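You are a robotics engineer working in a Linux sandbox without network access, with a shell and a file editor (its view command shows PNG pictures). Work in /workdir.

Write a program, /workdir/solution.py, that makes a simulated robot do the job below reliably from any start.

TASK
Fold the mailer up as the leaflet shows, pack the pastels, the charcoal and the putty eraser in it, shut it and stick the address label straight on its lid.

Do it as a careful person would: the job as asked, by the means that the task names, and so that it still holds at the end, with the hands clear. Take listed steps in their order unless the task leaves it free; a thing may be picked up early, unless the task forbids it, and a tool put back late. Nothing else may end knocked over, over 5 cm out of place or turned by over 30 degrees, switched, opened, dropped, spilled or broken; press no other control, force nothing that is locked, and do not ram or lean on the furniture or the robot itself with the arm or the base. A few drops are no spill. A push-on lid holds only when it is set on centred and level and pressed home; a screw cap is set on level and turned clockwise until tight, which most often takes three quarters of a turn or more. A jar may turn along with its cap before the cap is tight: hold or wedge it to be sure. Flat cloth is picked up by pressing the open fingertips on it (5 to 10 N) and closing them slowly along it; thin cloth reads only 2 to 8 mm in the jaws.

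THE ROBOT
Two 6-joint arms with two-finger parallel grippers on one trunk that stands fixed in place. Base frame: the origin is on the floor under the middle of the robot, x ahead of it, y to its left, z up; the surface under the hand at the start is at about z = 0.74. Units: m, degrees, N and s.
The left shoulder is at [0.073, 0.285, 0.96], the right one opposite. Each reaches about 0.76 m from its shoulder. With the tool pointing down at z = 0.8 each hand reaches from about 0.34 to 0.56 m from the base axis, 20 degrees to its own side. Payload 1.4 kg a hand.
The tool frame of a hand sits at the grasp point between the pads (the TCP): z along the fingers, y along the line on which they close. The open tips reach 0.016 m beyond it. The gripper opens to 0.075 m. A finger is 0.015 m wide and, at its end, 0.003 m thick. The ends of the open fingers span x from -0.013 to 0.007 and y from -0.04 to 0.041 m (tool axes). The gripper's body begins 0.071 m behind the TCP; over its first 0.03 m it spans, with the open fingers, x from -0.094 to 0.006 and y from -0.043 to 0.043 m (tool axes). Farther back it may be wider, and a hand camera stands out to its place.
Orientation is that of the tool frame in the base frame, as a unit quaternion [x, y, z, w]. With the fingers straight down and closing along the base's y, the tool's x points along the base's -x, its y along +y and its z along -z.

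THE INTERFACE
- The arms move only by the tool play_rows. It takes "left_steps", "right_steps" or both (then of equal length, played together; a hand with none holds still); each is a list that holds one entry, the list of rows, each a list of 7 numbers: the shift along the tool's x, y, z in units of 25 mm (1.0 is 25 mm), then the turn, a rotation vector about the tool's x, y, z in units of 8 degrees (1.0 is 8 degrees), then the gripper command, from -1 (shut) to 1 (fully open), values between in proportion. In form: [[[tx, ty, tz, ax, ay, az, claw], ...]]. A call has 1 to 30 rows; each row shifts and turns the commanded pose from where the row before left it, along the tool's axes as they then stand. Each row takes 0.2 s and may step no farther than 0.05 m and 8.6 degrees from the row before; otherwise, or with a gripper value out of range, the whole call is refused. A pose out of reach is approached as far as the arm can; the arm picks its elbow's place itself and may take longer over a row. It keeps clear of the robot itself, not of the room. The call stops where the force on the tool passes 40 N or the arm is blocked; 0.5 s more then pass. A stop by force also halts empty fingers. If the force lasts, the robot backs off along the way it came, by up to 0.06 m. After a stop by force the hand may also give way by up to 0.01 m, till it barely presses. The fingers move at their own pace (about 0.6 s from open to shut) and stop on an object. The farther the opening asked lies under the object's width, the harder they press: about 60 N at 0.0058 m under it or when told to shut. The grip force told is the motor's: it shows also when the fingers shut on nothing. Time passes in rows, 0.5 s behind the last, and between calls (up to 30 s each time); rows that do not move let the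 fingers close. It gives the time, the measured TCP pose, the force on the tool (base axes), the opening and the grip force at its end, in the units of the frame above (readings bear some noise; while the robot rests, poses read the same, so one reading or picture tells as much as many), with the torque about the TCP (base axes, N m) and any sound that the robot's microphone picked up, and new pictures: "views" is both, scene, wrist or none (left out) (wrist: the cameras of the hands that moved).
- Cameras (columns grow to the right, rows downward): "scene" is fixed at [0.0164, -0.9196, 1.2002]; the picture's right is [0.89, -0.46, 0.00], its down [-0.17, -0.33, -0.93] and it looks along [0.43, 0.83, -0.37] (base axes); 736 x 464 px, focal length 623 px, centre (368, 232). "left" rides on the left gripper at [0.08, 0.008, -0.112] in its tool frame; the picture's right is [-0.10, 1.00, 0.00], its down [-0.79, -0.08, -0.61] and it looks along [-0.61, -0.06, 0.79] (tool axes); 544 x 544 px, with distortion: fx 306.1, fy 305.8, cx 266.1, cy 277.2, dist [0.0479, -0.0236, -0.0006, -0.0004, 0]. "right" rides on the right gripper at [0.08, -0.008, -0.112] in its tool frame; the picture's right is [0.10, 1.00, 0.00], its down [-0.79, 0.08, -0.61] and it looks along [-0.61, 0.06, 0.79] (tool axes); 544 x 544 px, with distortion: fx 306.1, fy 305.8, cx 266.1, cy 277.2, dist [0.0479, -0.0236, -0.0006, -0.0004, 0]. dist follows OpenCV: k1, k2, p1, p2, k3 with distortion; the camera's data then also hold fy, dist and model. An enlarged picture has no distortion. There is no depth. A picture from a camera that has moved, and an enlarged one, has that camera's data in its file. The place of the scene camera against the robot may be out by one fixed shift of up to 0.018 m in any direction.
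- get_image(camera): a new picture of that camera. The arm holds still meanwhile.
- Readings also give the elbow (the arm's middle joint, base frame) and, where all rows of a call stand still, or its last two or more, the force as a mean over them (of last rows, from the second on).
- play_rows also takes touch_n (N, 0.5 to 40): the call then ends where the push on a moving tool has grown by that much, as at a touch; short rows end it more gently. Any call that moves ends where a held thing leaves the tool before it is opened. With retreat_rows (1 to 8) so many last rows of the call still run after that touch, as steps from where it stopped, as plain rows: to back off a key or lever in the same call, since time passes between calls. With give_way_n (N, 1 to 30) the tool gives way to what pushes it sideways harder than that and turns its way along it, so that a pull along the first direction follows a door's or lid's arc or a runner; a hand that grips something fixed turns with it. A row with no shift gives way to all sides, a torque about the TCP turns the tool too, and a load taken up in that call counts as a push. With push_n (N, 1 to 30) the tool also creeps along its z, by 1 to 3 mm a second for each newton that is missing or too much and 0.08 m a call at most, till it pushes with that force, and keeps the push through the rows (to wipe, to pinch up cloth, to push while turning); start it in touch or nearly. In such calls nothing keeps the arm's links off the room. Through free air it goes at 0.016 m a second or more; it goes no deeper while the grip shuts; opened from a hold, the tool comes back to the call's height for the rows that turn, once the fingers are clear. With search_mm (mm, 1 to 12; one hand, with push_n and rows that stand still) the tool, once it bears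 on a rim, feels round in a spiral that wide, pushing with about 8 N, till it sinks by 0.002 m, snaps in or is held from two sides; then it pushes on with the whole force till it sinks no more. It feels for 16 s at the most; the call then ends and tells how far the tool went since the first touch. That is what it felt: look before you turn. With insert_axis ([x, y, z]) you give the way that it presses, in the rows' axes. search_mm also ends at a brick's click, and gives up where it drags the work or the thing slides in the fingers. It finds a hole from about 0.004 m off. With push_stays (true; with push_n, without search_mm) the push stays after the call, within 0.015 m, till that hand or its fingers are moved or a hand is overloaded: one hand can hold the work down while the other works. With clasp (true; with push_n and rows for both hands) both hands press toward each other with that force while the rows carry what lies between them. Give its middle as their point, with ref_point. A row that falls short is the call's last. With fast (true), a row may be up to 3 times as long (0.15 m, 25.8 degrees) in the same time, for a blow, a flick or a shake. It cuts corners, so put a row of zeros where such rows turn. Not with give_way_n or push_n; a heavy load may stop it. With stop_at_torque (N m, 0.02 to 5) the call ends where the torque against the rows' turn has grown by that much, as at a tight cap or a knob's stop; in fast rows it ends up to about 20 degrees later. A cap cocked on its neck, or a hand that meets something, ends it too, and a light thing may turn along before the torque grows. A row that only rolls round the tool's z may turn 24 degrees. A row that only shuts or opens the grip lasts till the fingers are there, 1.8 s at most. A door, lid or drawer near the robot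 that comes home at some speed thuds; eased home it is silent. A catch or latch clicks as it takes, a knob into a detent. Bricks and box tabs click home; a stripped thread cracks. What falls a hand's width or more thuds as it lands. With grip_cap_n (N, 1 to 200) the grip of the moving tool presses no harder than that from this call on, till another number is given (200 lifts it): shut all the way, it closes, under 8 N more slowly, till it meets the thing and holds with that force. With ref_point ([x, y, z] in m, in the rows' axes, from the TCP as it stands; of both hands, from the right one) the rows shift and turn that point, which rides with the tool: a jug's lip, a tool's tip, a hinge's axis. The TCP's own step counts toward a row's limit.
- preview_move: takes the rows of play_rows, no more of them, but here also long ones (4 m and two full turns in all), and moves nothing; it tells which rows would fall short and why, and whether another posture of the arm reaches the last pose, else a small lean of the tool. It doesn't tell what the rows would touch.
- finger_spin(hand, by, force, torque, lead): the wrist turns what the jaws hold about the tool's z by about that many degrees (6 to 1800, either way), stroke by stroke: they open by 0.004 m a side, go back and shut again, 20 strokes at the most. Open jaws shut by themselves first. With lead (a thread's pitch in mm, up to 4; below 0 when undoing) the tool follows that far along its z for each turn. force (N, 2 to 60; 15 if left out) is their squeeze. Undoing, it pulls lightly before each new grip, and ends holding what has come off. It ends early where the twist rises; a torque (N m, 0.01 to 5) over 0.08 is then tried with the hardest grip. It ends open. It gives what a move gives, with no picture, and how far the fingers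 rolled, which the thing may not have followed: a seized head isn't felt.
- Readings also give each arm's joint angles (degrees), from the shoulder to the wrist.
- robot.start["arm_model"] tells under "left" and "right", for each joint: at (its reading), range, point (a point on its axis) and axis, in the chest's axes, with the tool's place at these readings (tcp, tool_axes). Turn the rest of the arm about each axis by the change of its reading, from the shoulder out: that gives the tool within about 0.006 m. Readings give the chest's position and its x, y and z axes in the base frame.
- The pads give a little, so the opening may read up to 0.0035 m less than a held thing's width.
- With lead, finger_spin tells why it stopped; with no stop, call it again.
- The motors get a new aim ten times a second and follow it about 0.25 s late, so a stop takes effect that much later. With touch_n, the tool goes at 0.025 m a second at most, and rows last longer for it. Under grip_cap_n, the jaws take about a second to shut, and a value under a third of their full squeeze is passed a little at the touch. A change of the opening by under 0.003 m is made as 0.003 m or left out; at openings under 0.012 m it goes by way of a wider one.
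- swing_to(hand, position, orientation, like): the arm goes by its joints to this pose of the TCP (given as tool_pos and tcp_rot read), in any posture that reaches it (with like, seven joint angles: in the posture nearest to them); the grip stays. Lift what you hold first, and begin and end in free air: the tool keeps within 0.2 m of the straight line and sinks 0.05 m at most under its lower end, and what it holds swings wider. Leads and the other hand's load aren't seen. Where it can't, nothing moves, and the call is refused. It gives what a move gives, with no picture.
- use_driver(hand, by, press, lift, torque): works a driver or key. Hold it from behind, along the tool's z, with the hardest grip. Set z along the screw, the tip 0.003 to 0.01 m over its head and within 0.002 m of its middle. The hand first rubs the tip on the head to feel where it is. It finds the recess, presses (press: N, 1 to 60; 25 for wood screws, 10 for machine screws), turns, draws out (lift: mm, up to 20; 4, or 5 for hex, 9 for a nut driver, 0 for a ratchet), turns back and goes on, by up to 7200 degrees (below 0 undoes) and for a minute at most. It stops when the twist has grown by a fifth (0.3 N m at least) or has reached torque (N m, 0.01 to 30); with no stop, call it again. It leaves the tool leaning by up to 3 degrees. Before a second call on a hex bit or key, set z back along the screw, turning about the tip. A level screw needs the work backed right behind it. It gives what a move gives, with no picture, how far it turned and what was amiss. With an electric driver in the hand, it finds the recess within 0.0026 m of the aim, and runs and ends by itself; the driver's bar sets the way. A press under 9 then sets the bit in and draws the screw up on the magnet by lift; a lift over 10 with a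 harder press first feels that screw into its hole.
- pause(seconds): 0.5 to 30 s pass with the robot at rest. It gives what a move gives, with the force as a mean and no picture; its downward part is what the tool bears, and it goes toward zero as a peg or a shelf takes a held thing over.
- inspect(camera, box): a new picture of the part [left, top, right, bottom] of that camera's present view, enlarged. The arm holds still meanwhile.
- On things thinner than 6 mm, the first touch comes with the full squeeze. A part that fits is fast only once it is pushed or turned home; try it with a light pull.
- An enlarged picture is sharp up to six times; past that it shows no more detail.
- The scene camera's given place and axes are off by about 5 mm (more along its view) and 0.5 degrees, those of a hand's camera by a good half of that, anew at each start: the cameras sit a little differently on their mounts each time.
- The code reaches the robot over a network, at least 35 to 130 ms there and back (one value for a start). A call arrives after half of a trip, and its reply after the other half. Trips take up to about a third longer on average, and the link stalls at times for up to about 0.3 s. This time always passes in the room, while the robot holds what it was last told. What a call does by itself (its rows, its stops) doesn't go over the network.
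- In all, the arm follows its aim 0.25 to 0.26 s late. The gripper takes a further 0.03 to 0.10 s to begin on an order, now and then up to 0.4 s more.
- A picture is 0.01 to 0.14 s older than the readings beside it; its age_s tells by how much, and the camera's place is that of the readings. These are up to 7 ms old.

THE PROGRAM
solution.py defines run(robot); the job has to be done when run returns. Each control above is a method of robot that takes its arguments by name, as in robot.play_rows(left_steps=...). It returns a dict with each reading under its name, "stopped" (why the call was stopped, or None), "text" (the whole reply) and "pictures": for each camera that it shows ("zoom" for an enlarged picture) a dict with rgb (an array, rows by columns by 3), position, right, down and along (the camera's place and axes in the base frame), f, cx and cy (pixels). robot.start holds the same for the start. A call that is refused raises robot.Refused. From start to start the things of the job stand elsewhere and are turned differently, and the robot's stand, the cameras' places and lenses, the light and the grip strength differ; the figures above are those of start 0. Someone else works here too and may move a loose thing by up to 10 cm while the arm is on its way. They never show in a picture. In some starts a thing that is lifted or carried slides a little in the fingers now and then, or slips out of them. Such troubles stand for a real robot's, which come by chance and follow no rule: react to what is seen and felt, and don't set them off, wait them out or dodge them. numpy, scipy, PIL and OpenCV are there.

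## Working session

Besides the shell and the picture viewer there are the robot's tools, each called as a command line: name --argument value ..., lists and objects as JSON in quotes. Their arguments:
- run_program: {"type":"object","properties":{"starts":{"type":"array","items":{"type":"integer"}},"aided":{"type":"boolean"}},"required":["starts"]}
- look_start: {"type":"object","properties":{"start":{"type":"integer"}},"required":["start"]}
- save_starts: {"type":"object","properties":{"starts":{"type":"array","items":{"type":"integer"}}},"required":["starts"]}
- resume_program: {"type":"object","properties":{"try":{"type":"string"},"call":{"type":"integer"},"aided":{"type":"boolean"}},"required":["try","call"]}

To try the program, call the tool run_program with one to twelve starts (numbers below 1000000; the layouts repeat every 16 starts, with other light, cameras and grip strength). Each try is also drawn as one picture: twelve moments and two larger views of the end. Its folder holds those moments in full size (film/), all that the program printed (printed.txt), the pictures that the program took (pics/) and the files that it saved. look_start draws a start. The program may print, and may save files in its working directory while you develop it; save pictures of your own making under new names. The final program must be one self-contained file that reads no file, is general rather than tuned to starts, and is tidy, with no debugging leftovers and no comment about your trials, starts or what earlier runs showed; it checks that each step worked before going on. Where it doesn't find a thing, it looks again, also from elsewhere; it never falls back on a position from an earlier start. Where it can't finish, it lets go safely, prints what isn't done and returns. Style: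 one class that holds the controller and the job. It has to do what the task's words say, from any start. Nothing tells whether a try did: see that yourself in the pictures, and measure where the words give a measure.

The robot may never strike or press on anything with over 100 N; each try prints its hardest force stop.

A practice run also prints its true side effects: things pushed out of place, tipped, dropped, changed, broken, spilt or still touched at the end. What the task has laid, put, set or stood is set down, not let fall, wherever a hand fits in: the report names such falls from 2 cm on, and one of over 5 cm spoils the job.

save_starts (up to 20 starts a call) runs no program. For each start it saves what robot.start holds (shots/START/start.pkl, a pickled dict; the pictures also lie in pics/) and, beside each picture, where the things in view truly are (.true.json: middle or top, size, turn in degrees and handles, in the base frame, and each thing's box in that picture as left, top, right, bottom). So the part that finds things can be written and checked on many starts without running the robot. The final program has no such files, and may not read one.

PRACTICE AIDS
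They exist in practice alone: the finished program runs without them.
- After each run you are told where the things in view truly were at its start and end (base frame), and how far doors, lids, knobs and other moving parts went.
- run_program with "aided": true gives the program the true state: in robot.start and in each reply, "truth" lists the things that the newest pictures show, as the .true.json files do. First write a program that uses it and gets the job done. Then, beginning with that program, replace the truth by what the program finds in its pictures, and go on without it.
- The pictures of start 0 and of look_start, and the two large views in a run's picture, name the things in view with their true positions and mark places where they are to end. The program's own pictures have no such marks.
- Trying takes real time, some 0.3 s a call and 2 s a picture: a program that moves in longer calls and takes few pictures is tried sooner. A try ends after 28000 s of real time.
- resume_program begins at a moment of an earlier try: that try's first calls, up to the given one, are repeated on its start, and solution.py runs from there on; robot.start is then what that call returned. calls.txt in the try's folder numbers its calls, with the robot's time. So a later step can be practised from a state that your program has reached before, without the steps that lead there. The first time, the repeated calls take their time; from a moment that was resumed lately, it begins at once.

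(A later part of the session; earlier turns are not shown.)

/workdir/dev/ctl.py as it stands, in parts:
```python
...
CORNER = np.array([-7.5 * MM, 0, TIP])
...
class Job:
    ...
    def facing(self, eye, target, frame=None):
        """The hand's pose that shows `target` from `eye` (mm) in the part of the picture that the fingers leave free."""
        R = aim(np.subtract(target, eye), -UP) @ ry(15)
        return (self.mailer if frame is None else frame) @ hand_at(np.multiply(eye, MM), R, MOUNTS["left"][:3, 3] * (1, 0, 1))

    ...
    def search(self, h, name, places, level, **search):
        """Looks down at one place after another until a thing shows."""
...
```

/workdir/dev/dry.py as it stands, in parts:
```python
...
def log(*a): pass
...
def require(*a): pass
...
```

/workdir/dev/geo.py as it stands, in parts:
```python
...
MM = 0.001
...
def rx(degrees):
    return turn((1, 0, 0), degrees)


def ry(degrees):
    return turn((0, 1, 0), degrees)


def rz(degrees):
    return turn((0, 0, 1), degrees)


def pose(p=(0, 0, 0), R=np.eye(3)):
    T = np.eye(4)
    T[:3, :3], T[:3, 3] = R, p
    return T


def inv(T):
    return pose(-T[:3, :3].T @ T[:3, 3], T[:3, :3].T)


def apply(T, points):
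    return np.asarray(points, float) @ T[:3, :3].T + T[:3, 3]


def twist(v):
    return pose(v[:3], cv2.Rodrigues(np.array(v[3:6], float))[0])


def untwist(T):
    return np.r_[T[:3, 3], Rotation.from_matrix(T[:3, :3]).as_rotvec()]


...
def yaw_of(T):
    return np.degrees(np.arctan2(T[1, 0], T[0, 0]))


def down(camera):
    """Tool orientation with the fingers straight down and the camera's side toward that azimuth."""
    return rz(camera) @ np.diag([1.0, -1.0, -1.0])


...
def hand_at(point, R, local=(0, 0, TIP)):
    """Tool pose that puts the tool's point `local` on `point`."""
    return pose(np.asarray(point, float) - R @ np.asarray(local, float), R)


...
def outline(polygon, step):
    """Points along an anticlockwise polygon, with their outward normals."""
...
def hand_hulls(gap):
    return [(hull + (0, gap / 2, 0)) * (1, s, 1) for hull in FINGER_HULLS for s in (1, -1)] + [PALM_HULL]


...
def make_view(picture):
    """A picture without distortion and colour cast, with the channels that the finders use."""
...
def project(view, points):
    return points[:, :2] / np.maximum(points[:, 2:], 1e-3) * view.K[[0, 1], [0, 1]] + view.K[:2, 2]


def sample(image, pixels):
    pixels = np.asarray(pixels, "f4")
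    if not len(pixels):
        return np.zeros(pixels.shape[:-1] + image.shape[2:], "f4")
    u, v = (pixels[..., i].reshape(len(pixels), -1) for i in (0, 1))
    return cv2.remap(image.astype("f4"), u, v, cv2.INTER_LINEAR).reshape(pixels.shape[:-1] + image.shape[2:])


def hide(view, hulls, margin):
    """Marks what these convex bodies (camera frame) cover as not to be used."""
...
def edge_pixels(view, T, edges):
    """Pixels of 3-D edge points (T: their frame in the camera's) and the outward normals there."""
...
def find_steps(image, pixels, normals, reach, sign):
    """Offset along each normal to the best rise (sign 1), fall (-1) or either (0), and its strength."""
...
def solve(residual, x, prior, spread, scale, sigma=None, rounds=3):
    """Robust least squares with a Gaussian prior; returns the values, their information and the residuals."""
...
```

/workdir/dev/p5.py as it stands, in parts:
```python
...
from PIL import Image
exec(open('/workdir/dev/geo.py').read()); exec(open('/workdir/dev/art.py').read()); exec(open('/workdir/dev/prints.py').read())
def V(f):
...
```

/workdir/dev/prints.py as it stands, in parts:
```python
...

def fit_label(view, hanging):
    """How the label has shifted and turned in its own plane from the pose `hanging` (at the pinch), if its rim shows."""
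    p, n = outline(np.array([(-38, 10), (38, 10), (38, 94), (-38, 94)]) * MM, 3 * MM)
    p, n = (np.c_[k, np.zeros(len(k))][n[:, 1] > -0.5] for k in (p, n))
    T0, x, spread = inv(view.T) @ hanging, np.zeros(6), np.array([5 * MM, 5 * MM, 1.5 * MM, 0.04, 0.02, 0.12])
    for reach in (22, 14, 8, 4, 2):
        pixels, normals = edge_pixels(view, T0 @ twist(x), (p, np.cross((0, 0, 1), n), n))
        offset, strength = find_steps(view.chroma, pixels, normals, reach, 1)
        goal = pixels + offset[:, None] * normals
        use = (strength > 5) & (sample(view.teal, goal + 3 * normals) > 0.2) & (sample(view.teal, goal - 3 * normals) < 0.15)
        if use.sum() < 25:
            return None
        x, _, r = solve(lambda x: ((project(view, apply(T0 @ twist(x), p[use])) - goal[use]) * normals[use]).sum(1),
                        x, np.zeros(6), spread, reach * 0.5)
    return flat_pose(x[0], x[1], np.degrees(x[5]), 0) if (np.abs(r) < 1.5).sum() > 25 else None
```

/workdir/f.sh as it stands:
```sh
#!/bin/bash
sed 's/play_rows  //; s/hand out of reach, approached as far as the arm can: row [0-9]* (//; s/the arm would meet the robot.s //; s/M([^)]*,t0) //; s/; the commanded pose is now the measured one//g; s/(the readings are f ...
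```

run_program --starts '[9,10,15,26]' --aided true

```text
start 9: the program ran to its end; ended at 100 s after 48 calls; force stops 0; side effects: kit label is still touched; picture: runs/092_start9/film.png
truly, at the start (base frame, m): mailer middle [0.294, 0.007, 0.741], turned -96.0 degrees; pastels middle [0.463, -0.331, 0.757], turned -86.0 degrees; mailer inside top [0.298, 0.006, 0.743], turned -96.0 degrees; charcoal middle [0.388, -0.332, 0.756], turned -92.0 degrees; putty eraser middle [0.325, -0.344, 0.756], turned -81.0 degrees; label middle [0.348, 0.38, 0.815], turned -90.0 degrees; picking board middle [0.398, -0.332, 0.744], turned -89.0 degrees; mailer front wall middle [0.2, 0.016, 0.741], turned to -0.0 degrees (shut 90.0, open 0.0); mailer left outer wall middle [0.307, 0.14, 0.741], turned to -0.0 degrees (shut 90.0, open 0.0); mailer left front ear middle [0.213, 0.137, 0.741], turned to -0.0 degrees (shut 90.0, open 0.0); mailer left wall top middle [0.311, 0.179, 0.741], turned to 0.0 degrees (shut 90.0, open 0.0); mailer right inner wall middle [0.272, -0.203, 0.741], turned to 0.0 degrees (shut 90.0, open 0.0); mailer back wall middle [0.388, -0.003, 0.741], turned to -0.0 degrees (shut 90.0, open 0.0); mailer left back ear middle [0.398, 0.118, 0.741], turned to 0.0 degrees (shut 90.0, open 0.0); mailer right wall top middle [0.276, -0.165, 0.741], turned to 0.0 degrees (shut 90.0, open 0.0); mailer left inner wall middle [0.315, 0.217, 0.741], turned to 0.0 degrees (shut 90.0, open 0.0)
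truly, at the end (base frame, m): mailer middle [0.294, 0.007, 0.741], turned -96.0 degrees; pastels middle [0.463, -0.331, 0.757], turned -86.0 degrees; mailer inside top [0.298, 0.006, 0.743], turned -96.0 degrees; charcoal middle [0.388, -0.332, 0.756], turned -92.0 degrees; putty eraser middle [0.325, -0.344, 0.756], turned -81.0 degrees; label middle [0.396, 0.034, 0.869], turned -100.0 degrees; mailer back wall middle [0.388, -0.003, 0.741], turned to -0.0 degrees (shut 90.0, open 0.0); mailer left back ear middle [0.398, 0.118, 0.741], turned to 0.0 degrees (shut 90.0, open 0.0); mailer left outer wall middle [0.307, 0.14, 0.741], turned to -0.0 degrees (shut 90.0, open 0.0); mailer lid middle [0.48, -0.012, 0.741], turned to -0.0 degrees (shut 90.0, open 0.0); mailer left lid wing middle [0.492, 0.101, 0.741], turned to 0.0 degrees (shut 90.0, open 0.0); mailer left wall top middle [0.311, 0.179, 0.741], turned to 0.0 degrees (shut 90.0, open 0.0); mailer right back ear middle [0.374, -0.123, 0.741], turned to 0.0 degrees (shut 90.0, open 0.0); mailer right lid wing middle [0.469, -0.125, 0.741], turned to 0.0 degrees (shut 90.0, open 0.0); mailer front wall middle [0.2, 0.016, 0.741], turned to -0.0 degrees (shut 90.0, open 0.0); mailer left front ear middle [0.213, 0.137, 0.741], turned to -0.0 degrees (shut 90.0, open 0.0)
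truly, parts that move: mailer front wall turns from 90 (shut) to 0 (open) degrees: -0 at the start, -0 to -0 on the way, -0 at the end; mailer left outer wall turns from 90 (shut) to 0 (open) degrees: -0 at the start, -0 to -0 on the way, -0 at the end; mailer left front ear turns from 90 (shut) to 0 (open) degrees: -0 at the start, -0 to -0 on the way, -0 at the end; mailer left wall top turns from 90 (shut) to 0 (open) degrees: 0 at the start, 0 to 0 on the way, 0 at the end; mailer right inner wall turns from 90 (shut) to 0 (open) degrees: 0 at the start, 0 to 0 on the way, 0 at the end; mailer back wall turns from 90 (shut) to 0 (open) degrees: -0 at the start, -0 to -0 on the way, -0 at the end; mailer left back ear turns from 90 (shut) to 0 (open) degrees: 0 at the start, 0 to 0 on the way, 0 at the end; mailer right wall top turns from 90 (shut) to 0 (open) degrees: 0 at the start, 0 to 0 on the way, 0 at the end

start 10: the program ran to its end; ended at 100 s after 48 calls; force stops 0; side effects: none; picture: runs/092_start10/film.png
truly, at the start (base frame, m): mailer middle [0.3, 0.011, 0.741], turned -95.0 degrees; pastels middle [0.39, -0.435, 0.757], turned -91.0 degrees; mailer inside top [0.304, 0.011, 0.743], turned -95.0 degrees; charcoal middle [0.315, -0.43, 0.756], turned -97.0 degrees; putty eraser middle [0.251, -0.436, 0.756], turned -86.0 degrees; label middle [0.298, 0.33, 0.815], turned -90.0 degrees; mailer front wall middle [0.206, 0.019, 0.741], turned to 0.0 degrees (shut 90.0, open 0.0); mailer back wall middle [0.394, 0.003, 0.741], turned to -0.0 degrees (shut 90.0, open 0.0); mailer left outer wall middle [0.311, 0.145, 0.741], turned to -0.0 degrees (shut 90.0, open 0.0); mailer left front ear middle [0.217, 0.14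, 0.741], turned to -0.0 degrees (shut 90.0, open 0.0); mailer right inner wall middle [0.283, -0.199, 0.741], turned to 0.0 degrees (shut 90.0, open 0.0); mailer right front ear middle [0.197, -0.102, 0.741], turned to -0.0 degrees (shut 90.0, open 0.0); mailer right outer wall middle [0.289, -0.123, 0.741], turned to -0.0 degrees (shut 90.0, open 0.0); mailer left wall top middle [0.314, 0.183, 0.741], turned to 0.0 degrees (shut 90.0, open 0.0); mailer left back ear middle [0.403, 0.124, 0.741], turned to 0.0 degrees (shut 90.0, open 0.0); mailer right wall top middle [0.286, -0.161, 0.741], turned to 0.0 degrees (shut 90.0, open 0.0)
truly, at the end (base frame, m): mailer middle [0.3, 0.011, 0.741], turned -95.0 degrees; pastels middle [0.39, -0.435, 0.757], turned -91.0 degrees; mailer inside top [0.304, 0.011, 0.743], turned -95.0 degrees; charcoal middle [0.315, -0.43, 0.756], turned -97.0 degrees; putty eraser middle [0.251, -0.436, 0.756], turned -86.0 degrees; label middle [0.298, 0.33, 0.815], turned -90.0 degrees; mailer back wall middle [0.394, 0.003, 0.741], turned to -0.0 degrees (shut 90.0, open 0.0); mailer left back ear middle [0.403, 0.124, 0.741], turned to 0.0 degrees (shut 90.0, open 0.0); mailer left outer wall middle [0.311, 0.145, 0.741], turned to -0.0 degrees (shut 90.0, open 0.0); mailer right back ear middle [0.383, -0.118, 0.741], turned to 0.0 degrees (shut 90.0, open 0.0); mailer lid middle [0.487, -0.004, 0.741], turned to -0.0 degrees (shut 90.0, open 0.0); mailer left wall top middle [0.314, 0.183, 0.741], turned to 0.0 degrees (shut 90.0, open 0.0); mailer front wall middle [0.206, 0.019, 0.741], turned to 0.0 degrees (shut 90.0, open 0.0); mailer left lid wing middle [0.496, 0.109, 0.741], turned to 0.0 degrees (shut 90.0, open 0.0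); mailer right lid wing middle [0.477, -0.117, 0.741], turned to 0.0 degrees (shut 90.0, open 0.0); mailer left front ear middle [0.217, 0.14, 0.741], turned to -0.0 degrees (shut 90.0, open 0.0)
truly, parts that move: mailer front wall turns from 90 (shut) to 0 (open) degrees: 0 at the start, 0 to 0 on the way, 0 at the end; mailer back wall turns from 90 (shut) to 0 (open) degrees: -0 at the start, -0 to -0 on the way, -0 at the end; mailer left outer wall turns from 90 (shut) to 0 (open) degrees: -0 at the start, -0 to -0 on the way, -0 at the end; mailer left front ear turns from 90 (shut) to 0 (open) degrees: -0 at the start, -0 to -0 on the way, -0 at the end; mailer right inner wall turns from 90 (shut) to 0 (open) degrees: 0 at the start, 0 to 0 on the way, 0 at the end; mailer right front ear turns from 90 (shut) to 0 (open) degrees: -0 at the start, -0 to -0 on the way, -0 at the end; mailer right outer wall turns from 90 (shut) to 0 (open) degrees: -0 at the start, -0 to -0 on the way, -0 at the end; mailer left wall top turns from 90 (shut) to 0 (open) degrees: 0 at the start, 0 to 0 on the way, 0 at the end

start 15: the program ran to its end; ended at 100 s after 48 calls; force stops 0; side effects: kit label is still touched; picture: runs/092_start15/film.png
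truly, at the start (base frame, m): mailer middle [0.332, 0.062, 0.741], turned -100.0 degrees; pastels middle [0.384, -0.338, 0.757], turned -84.0 degrees; mailer inside top [0.336, 0.062, 0.743], turned -100.0 degrees; charcoal middle [0.309, -0.342, 0.756], turned -90.0 degrees; putty eraser middle [0.245, -0.356, 0.756], turned -79.0 degrees; label middle [0.298, 0.38, 0.815], turned -90.0 degrees; mailer right inner wall middle [0.294, -0.145, 0.741], turned to 0.0 degrees (shut 90.0, open 0.0); mailer front wall middle [0.24, 0.08, 0.741], turned to 0.0 degrees (shut 90.0, open 0.0); mailer left outer wall middle [0.357, 0.194, 0.741], turned to -0.0 degrees (shut 90.0, open 0.0); mailer right wall top middle [0.301, -0.108, 0.741], turned to 0.0 degrees (shut 90.0, open 0.0); mailer left front ear middle [0.263, 0.199, 0.741], turned to -0.0 degrees (shut 90.0, open 0.0); mailer back wall middle [0.425, 0.045, 0.741], turned to -0.0 degrees (shut 90.0, open 0.0); picking board middle [0.319, -0.342, 0.744], turned -87.0 degrees; mailer left wall top middle [0.364, 0.232, 0.741], turned to 0.0 degrees (shut 90.0, open 0.0); mailer left back ear middle [0.446, 0.165, 0.741], turned to 0.0 degrees (shut 90.0, open 0.0); mailer right outer wall middle [0.308, -0.069, 0.741], turned to -0.0 degrees (shut 90.0, open 0.0)
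truly, at the end (base frame, m): mailer middle [0.332, 0.062, 0.741], turned -100.0 degrees; pastels middle [0.384, -0.338, 0.757], turned -84.0 degrees; mailer inside top [0.336, 0.062, 0.743], turned -100.0 degrees; charcoal middle [0.309, -0.342, 0.756], turned -90.0 degrees; putty eraser middle [0.245, -0.356, 0.756], turned -79.0 degrees; label middle [0.406, 0.051, 0.859], turned -95.0 degrees; mailer back wall middle [0.425, 0.045, 0.741], turned to -0.0 degrees (shut 90.0, open 0.0); mailer right back ear middle [0.402, -0.074, 0.741], turned to 0.0 degrees (shut 90.0, open 0.0); mailer front wall middle [0.24, 0.08, 0.741], turned to 0.0 degrees (shut 90.0, open 0.0); mailer right outer wall middle [0.308, -0.069, 0.741], turned to -0.0 degrees (shut 90.0, open 0.0); mailer left back ear middle [0.446, 0.165, 0.741], turned to 0.0 degrees (shut 90.0, open 0.0); mailer left outer wall middle [0.357, 0.194, 0.741], turned to -0.0 degrees (shut 90.0, open 0.0); mailer right lid wing middle [0.496, -0.083, 0.741], turned to 0.0 degrees (shut 90.0, open 0.0); mailer lid middle [0.517, 0.029, 0.741], turned to -0.0 degrees (shut 90.0, open 0.0); mailer right wall top middle [0.301, -0.108, 0.741], turned to 0.0 degrees (shut 90.0, open 0.0); mailer right front ear middle [0.219, -0.04, 0.741], turned to -0.0 degrees (shut 90.0, open 0.0)
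truly, parts that move: mailer right inner wall turns from 90 (shut) to 0 (open) degrees: 0 at the start, 0 to 0 on the way, 0 at the end; mailer front wall turns from 90 (shut) to 0 (open) degrees: 0 at the start, 0 to 0 on the way, 0 at the end; mailer left outer wall turns from 90 (shut) to 0 (open) degrees: -0 at the start, -0 to -0 on the way, -0 at the end; mailer right wall top turns from 90 (shut) to 0 (open) degrees: 0 at the start, 0 to 0 on the way, 0 at the end; mailer left front ear turns from 90 (shut) to 0 (open) degrees: -0 at the start, -0 to -0 on the way, -0 at the end; mailer back wall turns from 90 (shut) to 0 (open) degrees: -0 at the start, -0 to -0 on the way, -0 at the end; mailer left wall top turns from 90 (shut) to 0 (open) degrees: 0 at the start, 0 to 0 on the way, 0 at the end; mailer left back ear turns from 90 (shut) to 0 (open) degrees: 0 at the start, 0 to 0 on the way, 0 at the end

start 26: the program ran to its end; ended at 100 s after 48 calls; force stops 0; side effects: kit label is still touched; picture: runs/092_start26/film.png
truly, at the start (base frame, m): mailer middle [0.3, 0.011, 0.741], turned -95.0 degrees; pastels middle [0.39, -0.435, 0.757], turned -91.0 degrees; mailer inside top [0.304, 0.011, 0.743], turned -95.0 degrees; charcoal middle [0.315, -0.43, 0.756], turned -97.0 degrees; putty eraser middle [0.251, -0.436, 0.756], turned -86.0 degrees; label middle [0.298, 0.33, 0.815], turned -90.0 degrees; mailer front wall middle [0.206, 0.019, 0.741], turned to 0.0 degrees (shut 90.0, open 0.0); mailer right inner wall middle [0.283, -0.199, 0.741], turned to 0.0 degrees (shut 90.0, open 0.0); mailer right outer wall middle [0.289, -0.123, 0.741], turned to -0.0 degrees (shut 90.0, open 0.0); mailer right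 front ear middle [0.197, -0.102, 0.741], turned to -0.0 degrees (shut 90.0, open 0.0); mailer right wall top middle [0.286, -0.161, 0.741], turned to 0.0 degrees (shut 90.0, open 0.0); mailer back wall middle [0.394, 0.003, 0.741], turned to -0.0 degrees (shut 90.0, open 0.0); mailer right back ear middle [0.383, -0.118, 0.741], turned to 0.0 degrees (shut 90.0, open 0.0); picking board middle [0.325, -0.431, 0.744], turned -94.0 degrees; mailer left front ear middle [0.217, 0.14, 0.741], turned to -0.0 degrees (shut 90.0, open 0.0); mailer left outer wall middle [0.311, 0.145, 0.741], turned to -0.0 degrees (shut 90.0, open 0.0)
truly, at the end (base frame, m): mailer middle [0.3, 0.011, 0.741], turned -95.0 degrees; pastels middle [0.39, -0.435, 0.757], turned -91.0 degrees; mailer inside top [0.304, 0.011, 0.743], turned -95.0 degrees; charcoal middle [0.315, -0.43, 0.756], turned -97.0 degrees; putty eraser middle [0.251, -0.436, 0.756], turned -86.0 degrees; label middle [0.391, 0.036, 0.869], turned -96.0 degrees; mailer back wall middle [0.394, 0.003, 0.741], turned to -0.0 degrees (shut 90.0, open 0.0); mailer left back ear middle [0.403, 0.124, 0.741], turned to 0.0 degrees (shut 90.0, open 0.0); mailer left outer wall middle [0.311, 0.145, 0.741], turned to -0.0 degrees (shut 90.0, open 0.0); mailer right back ear middle [0.383, -0.118, 0.741], turned to 0.0 degrees (shut 90.0, open 0.0); mailer lid middle [0.487, -0.004, 0.741], turned to -0.0 degrees (shut 90.0, open 0.0); mailer left wall top middle [0.314, 0.183, 0.741], turned to 0.0 degrees (shut 90.0, open 0.0); mailer front wall middle [0.206, 0.019, 0.741], turned to 0.0 degrees (shut 90.0, open 0.0); mailer left lid wing middle [0.496, 0.109, 0.741], turned to 0.0 degrees (shut 90.0, open 0.0); mailer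 right lid wing middle [0.477, -0.117, 0.741], turned to 0.0 degrees (shut 90.0, open 0.0); mailer left front ear middle [0.217, 0.14, 0.741], turned to -0.0 degrees (shut 90.0, open 0.0)
truly, parts that move: mailer front wall turns from 90 (shut) to 0 (open) degrees: 0 at the start, 0 to 0 on the way, 0 at the end; mailer right inner wall turns from 90 (shut) to 0 (open) degrees: 0 at the start, 0 to 0 on the way, 0 at the end; mailer right outer wall turns from 90 (shut) to 0 (open) degrees: -0 at the start, -0 to -0 on the way, -0 at the end; mailer right front ear turns from 90 (shut) to 0 (open) degrees: -0 at the start, -0 to -0 on the way, -0 at the end; mailer right wall top turns from 90 (shut) to 0 (open) degrees: 0 at the start, 0 to 0 on the way, 0 at the end; mailer back wall turns from 90 (shut) to 0 (open) degrees: -0 at the start, -0 to -0 on the way, -0 at the end; mailer right back ear turns from 90 (shut) to 0 (open) degrees: 0 at the start, 0 to 0 on the way, 0 at the end; mailer left front ear turns from 90 (shut) to 0 (open) degrees: -0 at the start, -0 to -0 on the way, -0 at the end
```

```bash
cd /workdir; for d in runs/092*; do echo $d; grep -vE '^[0-9]+ [lr][01]\.' $d/log.txt | ./f.sh 200; done
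```

```text
runs/092_start10
26 misfit [1.8 1.1 1.  0.6 2.9 1.7 1.1 1.3 1.5 2.6]
28 SIGHT label 0.35 400,302,-84 true 298,330,815,-90,0
30 SIGHT label 0.91 294,331,-92 true 298,330,815,-90,0
35 at label tip in label -4.4,-38.9,3.1 gap 50.0
35 at label {'centre': [0.298, 0.33, 0.815], 'size': [0.076, 0.114, 0.0], 'yaw': -90.0, 'tilt': 0, 'foot_top_z': [0.814, 0.816]}
39 label pinched tip in label -4.0,-39.9,9.8 gap 0.0
39 label pinched {'centre': [0.298, 0.33, 0.815], 'size': [0.076, 0.114, 0.0], 'yaw': -90.0, 'tilt': 0, 'foot_top_z': [0.814, 0.816]}
42 lifted tip in label -3.7,-21.4,122.6 gap 0.0
42 lifted {'centre': [0.298, 0.33, 0.815], 'size': [0.076, 0.114, 0.0], 'yaw': -90.0, 'tilt': 0, 'foot_top_z': [0.814, 0.816]}
48 hanging tip in label 290.4,77.1,90.6 gap 0.0
48 hanging {'centre': [0.298, 0.33, 0.815], 'size': [0.076, 0.114, 0.0], 'yaw': -90.0, 'tilt': 0, 'foot_top_z': [0.814, 0.816]}
tip 6.8,-25.7,165.6
runs/092_start15
26 misfit [2.1 1.  1.1 0.7 2.7 1.2 1.  1.1 0.9 2.5]
28 SIGHT label 0.34 398,426,-68 true 298,380,815,-90,0
30 SIGHT label 0.89 286,380,-90 true 298,380,815,-90,0
35 at label tip in label -4.2,-38.8,2.6 gap 49.9
35 at label {'centre': [0.298, 0.38, 0.815], 'size': [0.076, 0.114, 0.0], 'yaw': -90.0, 'tilt': 0, 'foot_top_z': [0.814, 0.816]}
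39 label pinched tip in label 0.3,-44.1,15.6 gap 0.0
39 label pinched {'centre': [0.307, 0.374, 0.829], 'size': [0.076, 0.114, 0.0], 'yaw': -93.0, 'tilt': 24, 'foot_top_z': [0.815, 0.843]}
42 lifted tip in label -3.9,-21.8,121.6 gap 0.0
42 lifted {'centre': [0.306, 0.397, 0.89], 'size': [0.076, 0.114, 0.0], 'yaw': -84.0, 'tilt': 56, 'foot_top_z': [0.837, 0.943]}
48 hanging tip in label 339.1,80.2,90.2 gap 0.0
48 hanging {'centre': [0.406, 0.051, 0.859], 'size': [0.076, 0.114, 0.0], 'yaw': -95.0, 'tilt': 58, 'foot_top_z': [0.805, 0.913]}
tip 5.3,-26.3,165.2
runs/092_start26
26 misfit [1.4 1.  1.1 0.7 3.6 1.4 1.1 1.6 1.2 2.3]
28 SIGHT label 0.35 400,302,-84 true 298,330,815,-90,0
30 SIGHT label 0.91 294,331,-91 true 298,330,815,-90,0
35 at label tip in label -4.3,-38.7,2.6 gap 49.6
35 at label {'centre': [0.298, 0.33, 0.815], 'size': [0.076, 0.114, 0.0], 'yaw': -90.0, 'tilt': 0, 'foot_top_z': [0.814, 0.816]}
39 label pinched tip in label 0.7,-35.6,16.5 gap 2.8
39 label pinched {'centre': [0.302, 0.327, 0.834], 'size': [0.076, 0.114, 0.0], 'yaw': -91.0, 'tilt': 12, 'foot_top_z': [0.815, 0.852]}
42 lifted tip in label -4.5,-22.1,122.3 gap 0.2
42 lifted {'centre': [0.299, 0.338, 0.903], 'size': [0.076, 0.114, 0.0], 'yaw': -85.0, 'tilt': 55, 'foot_top_z': [0.854, 0.951]}
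48 hanging tip in label 290.8,75.0,89.3 gap 0.2
48 hanging {'centre': [0.391, 0.036, 0.869], 'size': [0.076, 0.114, 0.0], 'yaw': -96.0, 'tilt': 54, 'foot_top_z': [0.82, 0.917]}
tip 6.4,-25.3,164.3
runs/092_start9
26 misfit [1.7 1.2 1.1 0.7 2.7 2.3 1.5 1.4 1.3 3.1]
28 SIGHT label 0.87 340,381,-91 true 348,380,815,-90,0
33 at label tip in label -4.5,-38.2,2.5 gap 50.1
33 at label {'centre': [0.348, 0.38, 0.815], 'size': [0.076, 0.114, 0.0], 'yaw': -90.0, 'tilt': 0, 'foot_top_z': [0.814, 0.816]}
37 label pinched tip in label -4.2,-34.6,13.0 gap 1.1
37 label pinched {'centre': [0.352, 0.38, 0.828], 'size': [0.076, 0.114, 0.0], 'yaw': -90.0, 'tilt': 0, 'foot_top_z': [0.815, 0.841]}
   # 38 play_rows stopped in row 9 (left hand): the held thing left the tool stopped in row 9 (left hand): the held thing left the tool
42 lifted tip in label -4.9,-20.3,124.5 gap 0.6
42 lifted {'centre': [0.353, 0.382, 0.905], 'size': [0.076, 0.114, 0.0], 'yaw': -90.0, 'tilt': 54, 'foot_top_z': [0.86, 0.95]}
48 hanging tip in label 341.5,27.3,88.9 gap 0.6
48 hanging {'centre': [0.396, 0.034, 0.869], 'size': [0.076, 0.114, 0.0], 'yaw': -100.0, 'tilt': 55, 'foot_top_z': [0.823, 0.915]}
tip 6.8,-27.8,163.9
```

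```bash
cd /workdir && cat dev/mont.py; ls runs/092_start10/pics | grep png | tail -22 | tr '\n' ' '; python3 - <<'EOF'
import cv2,numpy as np
rows=[]
for s,ns in ((10,(35,39)),(26,(35,39)),(15,(35,39)),(9,(33,37))):
    rows.append(np.vstack([cv2.resize(cv2.imread(f'/workdir/runs/092_start{s}/pics/{n:03d}_left.png')[150:390,150:410],None,fx=1.3,fy=1.3) for n in ns]))
cv2.imwrite('/workdir/v/m.png',np.hstack(rows))
EOF
```

```text
import sys
from PIL import Image, ImageDraw
def mont(fs,out,cols=3,w=None):
    ims=[Image.open(f).convert('RGB') for f in fs]
    if w: ims=[i.resize((w,int(i.size[1]*w/i.size[0])),Image.LANCZOS) for i in ims]
    cw=max(i.size[0] for i in ims); ch=max(i.size[1] for i in ims)
    W=Image.new('RGB',(cw*min(cols,len(ims)),ch*((len(ims)+cols-1)//cols)))
    for k,(f,i) in enumerate(zip(fs,ims)):
        ImageDraw.Draw(i).text((3,3),f.split('/')[-1],fill=(255,255,0))
        W.paste(i,((k%cols)*cw,(k//cols)*ch))
    W.save(out)
if __name__=='__main__':
    mont(sys.argv[3:],'/workdir/v/m.png',int(sys.argv[1]),int(sys.argv[2]))
012_left.png 016_left.png 020_right.png 023_right.png 026_right.png 028_right.png 032_right.png 036_left.png 038_left.png 043_right.png 043_scene.png 044_left.png 047_right.png 047_scene.png 048_left.png 050_right.png 050_scene.png 051_left.png 057_right.png 058_right.png 058_scene.png 059_left.png [ WARN:0@0.008] global loadsave.cpp:275 findDecoder imread_('/workdir/runs/092_start10/pics/035_left.png'): can't open/read file: check file path/integrity
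Traceback (most recent call last):
  File "<stdin>", line 4, in <module>
TypeError: 'NoneType' object is not subscriptable
```

View /workdir/v/m.png

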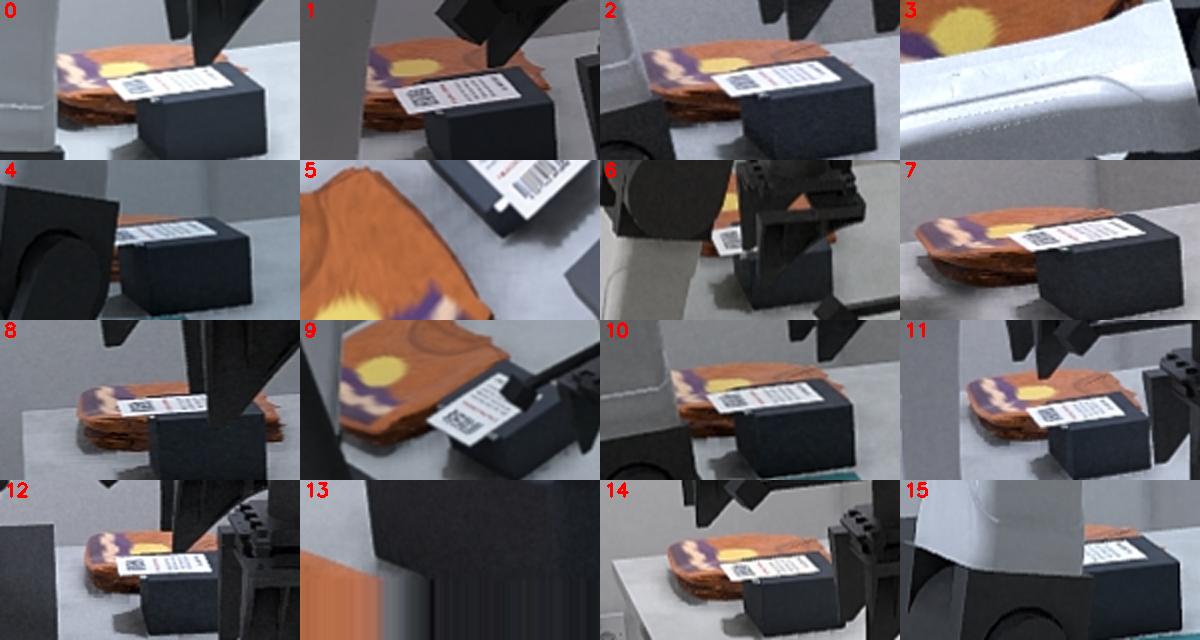

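```bash
cd /workdir && python3 - <<'EOF'
import cv2,numpy as np,glob
rows=[]
for s in (10,26,15,9):
    fs=sorted(glob.glob(f'/workdir/runs/092_start{s}/pics/*_left.png'))[-4:-2]
    rows.append(np.vstack([cv2.resize(cv2.imread(f)[150:390,150:410],None,fx=1.2,fy=1.2) for f in fs]))
cv2.imwrite('/workdir/v/m.png',np.hstack(rows))
EOF
```

```text
(no output)
```

View /workdir/v/m.png

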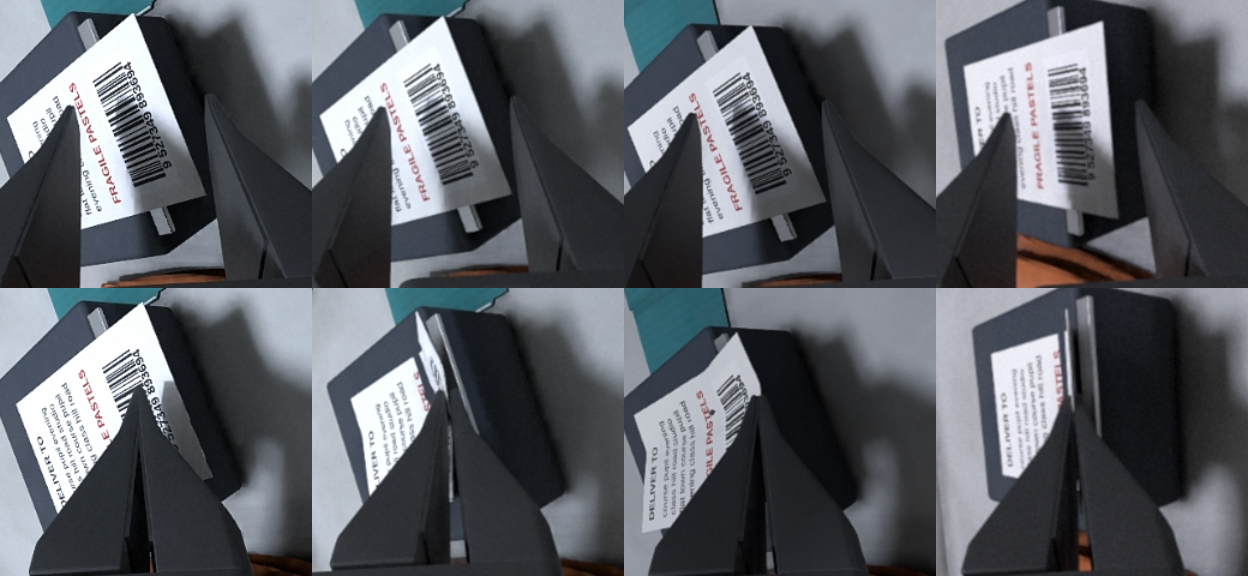

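```bash
cd /workdir && grep -h "slip \[" runs/08[5]*/log.txt runs/079*/log.txt; python3 - <<'EOF'
import re
s=open('dev/geo.py').read()
for n in ('make_view','find_steps','edge_pixels','outline','solve','hide'):
    print(re.search(r'def %s\(.*?\n\n\n'%n,s,re.S)[0].rstrip())
EOF
cat runs/092_start10/pics/044_left.json | head -c 600
```

```text
485 slip [-3.816  3.203] 1.6193410501328667
512 slip [-2.831  9.29 ] 4.129798087237439
491 slip [-6.423  7.171] 2.5294238117570615
490 slip [-3.564  1.943] 1.5269122425534254
492 slip [-6.224  6.766] 3.170452018449751
511 slip [-8.634  9.096] 4.201421431778867
496 slip [-0.31   2.885] 1.196486045411759
489 slip [-8.775 10.064] 1.922876384381868
def make_view(picture):
    """A picture without distortion and colour cast, with the channels that the finders use."""
    K = np.array([[picture["f"], 0, picture["cx"]], [0, picture.get("fy", picture["f"]), picture["cy"]], [0, 0, 1.0]])
    rgb = np.array(picture["rgb"])
    valid = np.full(rgb.shape[:2], 255, "u1")
    if "dist" in picture:
        rgb, valid = (cv2.undistort(im, K, np.array(picture["dist"], float)) for im in (rgb, valid))
    valid = cv2.erode((valid > 250).astype("u1"), np.ones((5, 5), "u1"), borderValue=0)
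    soft = cv2.GaussianBlur(rgb.astype("f4"), (0, 0), 1.5).reshape(-1, 3)
    pale = soft[(np.ptp(soft, axis=1) < 0.3 * soft.max(1)) & (soft.max(1) > 25)]
    pale = pale[pale[:, 1] >= np.median(pale[:, 1])] if len(pale) > 100 else np.ones((1, 3))
    colour = (rgb / np.median(pale / pale[:, 1:2], 0)).astype("f4")
    chroma = colour[..., 1:].mean(2) - colour[..., 0]
    teal = cv2.GaussianBlur(chroma, (0, 0), 1) / (cv2.GaussianBlur(colour[..., 1], (0, 0), 1) + 12)
    axes = Rotation.from_matrix(np.column_stack([picture[k] for k in ("right", "down", "along")]))
    return SimpleNamespace(K=K, colour=colour, chroma=chroma, teal=teal, grey=colour.mean(2), valid=valid,
                           T=pose(picture["position"], axes.as_matrix()))
def find_steps(image, pixels, normals, reach, sign):
    """Offset along each normal to the best rise (sign 1), fall (-1) or either (0), and its strength."""
    k = np.arange(-reach - 2, reach + 2.01, 0.5)
    line = pixels[:, None] + k[None, :, None] * normals[:, None]
    across = np.c_[-normals[:, 1], normals[:, 0]][:, None]
    profile = sum(sample(image, line + o * across) for o in (-1.2, 0, 1.2)) / 3
    kernel = np.array([[-1, -2, -2.5, -1.7, 0, 1.7, 2.5, 2, 1]], "f4") / 7.2
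    slope, k = cv2.filter2D(profile, -1, kernel)[:, 3:-3], k[3:-3]
    slope = slope * sign if sign else np.abs(slope)
    mid = slope[:, 1:-1]
    score = np.where((mid >= slope[:, :-2]) & (mid >= slope[:, 2:]), mid * np.exp(-0.5 * (k[1:-1] / reach) ** 2), 0)
    i, rows = score.argmax(1) + 1, np.arange(len(pixels))
    a, b, c = slope[rows, i - 1], slope[rows, i], slope[rows, i + 1]
    return k[i] + np.clip(0.25 * (a - c) / (a - 2 * b + c - 1e-9), -0.25, 0.25), np.where(score.max(1) > 0, b, 0)
def edge_pixels(view, T, edges):
    """Pixels of 3-D edge points (T: their frame in the camera's) and the outward normals there."""
    points, tangents, outward = edges
    pixels = project(view, apply(T, points))
    along = project(view, apply(T, points + MM * tangents)) - pixels
    normals = unit(np.c_[along[:, 1], -along[:, 0]])
    side = ((project(view, apply(T, points + MM * outward)) - pixels) * normals).sum(1)
    return pixels, normals * np.where(side < 0, -1, 1)[:, None]
def outline(polygon, step):
    """Points along an anticlockwise polygon, with their outward normals."""
    points, normals = [], []
    for a, b in zip(polygon, np.roll(polygon, -1, 0)):
        length, along = np.linalg.norm(b - a), unit(b - a)
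        n = int(round((length - 2 * MM) / step))
        for i in range(n):
            points.append(a + along * (MM + (length - 2 * MM) * (i + 0.5) / n))
            normals.append((along[1], -along[0]))
    return np.array(points), np.array(normals)
def solve(residual, x, prior, spread, scale, sigma=None, rounds=3):
    """Robust least squares with a Gaussian prior; returns the values, their information and the residuals."""
    for _ in range(rounds):
        r = residual(x)
        J = np.column_stack([(residual(x + d) - r) / 1e-3 for d in np.diag(spread * 1e-3)])
        w = 1 / (1 + (r / scale) ** 2) ** 2 / (sigma or 0.6 * scale) ** 2
        H = J.T @ (J * w[:, None]) + np.eye(len(x))
        x = x - spread * np.linalg.solve(H, J.T @ (w * r) + (x - prior) / spread)
    return x, H / np.outer(spread, spread), residual(x)
def hide(view, hulls, margin):
    """Marks what these convex bodies (camera frame) cover as not to be used."""
    mask = np.zeros_like(view.valid)
    for hull in hulls:
        hull = hull[hull[:, 2] > 0.015]
        if len(hull) > 2:
            cv2.fillConvexPoly(mask, cv2.convexHull(project(view, hull).astype("i4")), 1)
    view.valid = view.valid & (1 - cv2.dilate(mask, np.ones((2 * margin + 1,) * 2, "u1")))
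{"position": [0.1488, 0.3469, 0.9323], "right": [-0.662, 0.4159, -0.6235], "down": [0.3308, 0.9086, 0.2549], "along": [0.6725, -0.0375, -0.7391], "f": 306.1, "cx": 266.1, "cy": 277.2, "fy": 305.8, "dist": [0.0479, -0.0236, -0.0006, -0.0004, 0], "model": "radial", "age_s": 0.047}
```

```bash
cd /workdir && python3 - <<'EOF'
import re
s=open('dev/prints.py').read()
i=s.index('def fit_label(')
s=s[:i]+'''def fit_label(view, guess, spread, free=114):
    """The label's pose near `guess`, if the pale rim of its `free` length (mm) shows there."""
    p, n = outline(np.array([(-38, -57), (38, -57), (38, 57), (-38, 57)]) * MM, 3 * MM)
    p, n = (np.c_[k, np.zeros(len(k))][p[:, 1] > (56.9 - free) * MM] for k in (p, n))
    T0, x, red = inv(view.T) @ guess, np.zeros(6), np.log(view.colour[..., 0] + 12)
    for reach in (22, 14, 8, 4, 2):
        pixels, normals = edge_pixels(view, T0 @ twist(x), (p, np.cross((0, 0, 1), n), n))
        offset, strength = find_steps(red, pixels, normals, reach, -1)
        goal = pixels + offset[:, None] * normals
        beyond = np.max([sample(red, goal + k * normals) for k in (3, 5, 7, 9)], 0)
        use = (strength > 0.2) & (beyond < sample(red, goal - 2 * normals) - 0.15) & (sample(view.valid, goal) > 0.5)
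        if use.sum() < 25:
            return None
        x, _, r = solve(lambda x: ((project(view, apply(T0 @ twist(x), p[use])) - goal[use]) * normals[use]).sum(1),
                        x, np.zeros(6), spread, reach * 0.5)
    return guess @ twist(x) if (np.abs(r) < 1.5).sum() > 25 else None
'''
open('dev/prints_new.py','w').write(s)
EOF
cat > dev/t11.py <<'EOF'
__name__='x'
exec(open('/workdir/dev/dry.py').read().split('def require(*a)')[0]); old=fit_label
exec(open('/workdir/dev/prints_new.py').read())
import json,glob,pickle
def load(f,h,mount,gap):
    p=json.load(open(f[:-4]+'.json')); p['rgb']=cv2.imread(f)[...,::-1]; v=make_view(p)
    hide(v,[apply(inv(mount),k) for k in hand_hulls(gap)],6); return v
ims=[]
def draw(v,Ts):
    im=np.clip(v.colour[...,::-1],0,255).astype('u1').copy()
    for T,c in Ts:
        if T is not None: cv2.polylines(im,[project(v,apply(inv(v.T)@T,np.array([(-38,-57,0),(38,-57,0),(38,57,0),(-38,57,0)])*MM)).astype('i4')],True,c,1)
    ims.append(im[100:420,100:420])
if len(sys.argv)<2:
  for s,x,tip in ((10,.294,(-4.4,-38.9,3.1)),(26,.294,(-4.3,-38.7,2.6)),(15,.286,(-4.2,-38.8,2.6)),(9,.34,(-4.5,-38.2,2.5))):
    d=pickle.load(open(f'/workdir/runs/092_start{s}/ck_1.pkl','rb'))[1]
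    f=sorted(glob.glob(f'/workdir/runs/092_start{s}/pics/*_left.png'))[-4]
    v=load(f,'left',d['mount']['left'],.05); near=np.interp(x,(.29,.335),(1,0))
    H=hand_at(np.array(tip)*MM,rx(46-6*near)@rz(-18*near)@ry(-30-8*near)@down(0),CORNER); v.T=H@d['mount']['left']
    T=fit_label(v,np.eye(4),np.array([10*MM]*3+[0.04]*3))
    print(s,T is not None and (np.round(apply(inv(T)@H,CORNER)*1000,1),np.round(np.degrees(untwist(T)[3:]),1))); draw(v,[(np.eye(4),(0,0,255)),(T,(0,255,0))])
  cv2.imwrite('/workdir/v/m.png',np.hstack(ims))
EOF
python3 dev/t11.py; grep -n "def sample" -A6 dev/geo.py
```

```text
10 (array([ -3.2, -42.4,   2.9]), array([0.9, 0.4, 1.5]))
26 (array([ -3.3, -41. ,   1.5]), array([0.8, 0.8, 1.2]))
15 (array([ -1.9, -41.2,   1. ]), array([1. , 0.7, 0.9]))
9 (array([ -2.3, -37.2,   0.3]), array([1.5, 0.4, 0.5]))
268:def sample(image, pixels):
269-    pixels = np.asarray(pixels, "f4")
270-    if not len(pixels):
271-        return np.zeros(pixels.shape[:-1] + image.shape[2:], "f4")
272-    u, v = (pixels[..., i].reshape(len(pixels), -1) for i in (0, 1))
273-    return cv2.remap(image.astype("f4"), u, v, cv2.INTER_LINEAR).reshape(pixels.shape[:-1] + image.shape[2:])
274-
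```

View /workdir/v/m.png

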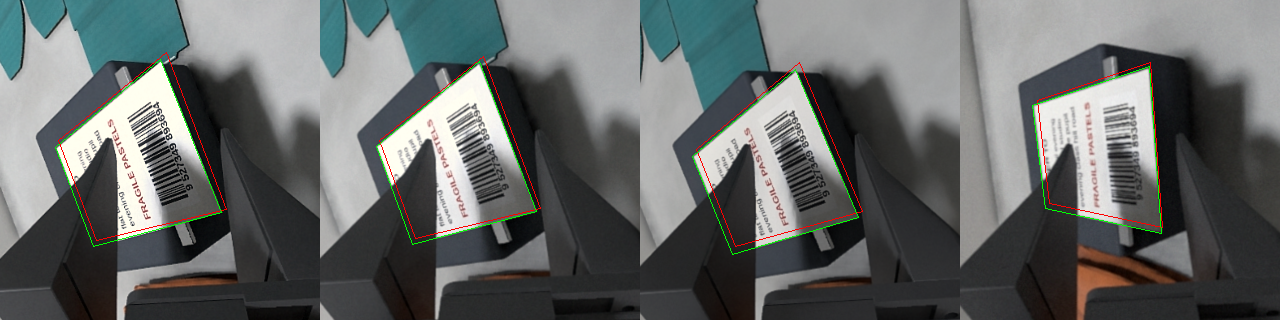

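```bash
cd /workdir && cat >> dev/t11.py <<'EOF'
else:
  for r in sorted(glob.glob('/workdir/runs/08[5]_*')+glob.glob('/workdir/runs/079_*')):
    m=re.search(r'(\d+) slip (.*)',open(r+'/log.txt').read())
    if not m: continue
    n=int(m[1]); ck=min((k for k in glob.glob(r+'/ck_c*.pkl') if int(re.search(r'_c(\d+)',k)[1])>n),key=lambda k:int(re.search(r'_c(\d+)',k)[1]))
    d=pickle.load(open(ck,'rb'))[1]; j=Job.__new__(Job); j.__dict__.update(d)
    cam=j.facing((200,20,260),(13,10,85))@j.mount['right']
    fs=[f for f in sorted(glob.glob(r+'/pics/*_right.png')) if np.linalg.norm(json.load(open(f[:-4]+'.json'))['position']-cam[:3,3])<0.04]
    v=load(fs[2],'right',j.mount['right'],.075); v.T=cam
    H=j.mailer@pose(np.array([11,-25,72+92])*MM,rx(-54.5)); sp=np.array([5*MM,5*MM,1.5*MM,0.04,0.02,0.12]); mid=pose((0,37*MM,0))
    a=old(v,H); b=fit_label(v,H@mid,sp,free=84); e=inv(H)@b@inv(mid) if b is not None else np.eye(4)
    print(r[-11:],len(fs),a is not None and (np.round(a[:2,3]*1000,1),round(yaw_of(a),1)),np.round(e[:3,3]*1000,1),round(yaw_of(e),1), 'empty:',fit_label(SimpleNamespace(**{**load(fs[1],'right',j.mount['right'],.075).__dict__,'T':cam}),H@mid,sp,free=84) is not None); draw(v,[(H@mid,(0,0,255)),(b,(0,255,0))])
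  cv2.imwrite('/workdir/v/m.png',np.vstack([np.hstack(ims[:4]),np.hstack(ims[4:8])]))
EOF
python3 dev/t11.py h
```

```text
079_start13 3 (array([-7.1, -1.5]), np.float64(3.8)) [-5.3 -1.7  3.5] 4.4 empty: False
/079_start3 3 (array([ 0.7, -6.4]), np.float64(-0.1)) [ 1.7 -8.3 -1.4] -0.9 empty: False
/079_start7 3 (array([0.3, 1.6]), np.float64(1.0)) [1.9 0.4 0.7] 0.9 empty: False
/085_start0 3 (array([-0.9, -2.6]), np.float64(0.9)) [ 0.4 -2.8  0.2] 1.3 empty: False
085_start11 3 (array([4.2, 6.9]), np.float64(3.8)) [5.2 6.2 1.1] 3.7 empty: False
085_start18 3 (array([-6.4,  0.8]), np.float64(2.0)) [-5.5  0.5  1.6] 2.2 empty: False
/085_start6 3 (array([-3.4, -8.4]), np.float64(1.3)) [ -2.2 -10.5  -1.4] 0.5 empty: False
/085_start8 3 (array([-3.2,  2.9]), np.float64(2.8)) [-1.8  1.8  2.1] 2.7 empty: False
```

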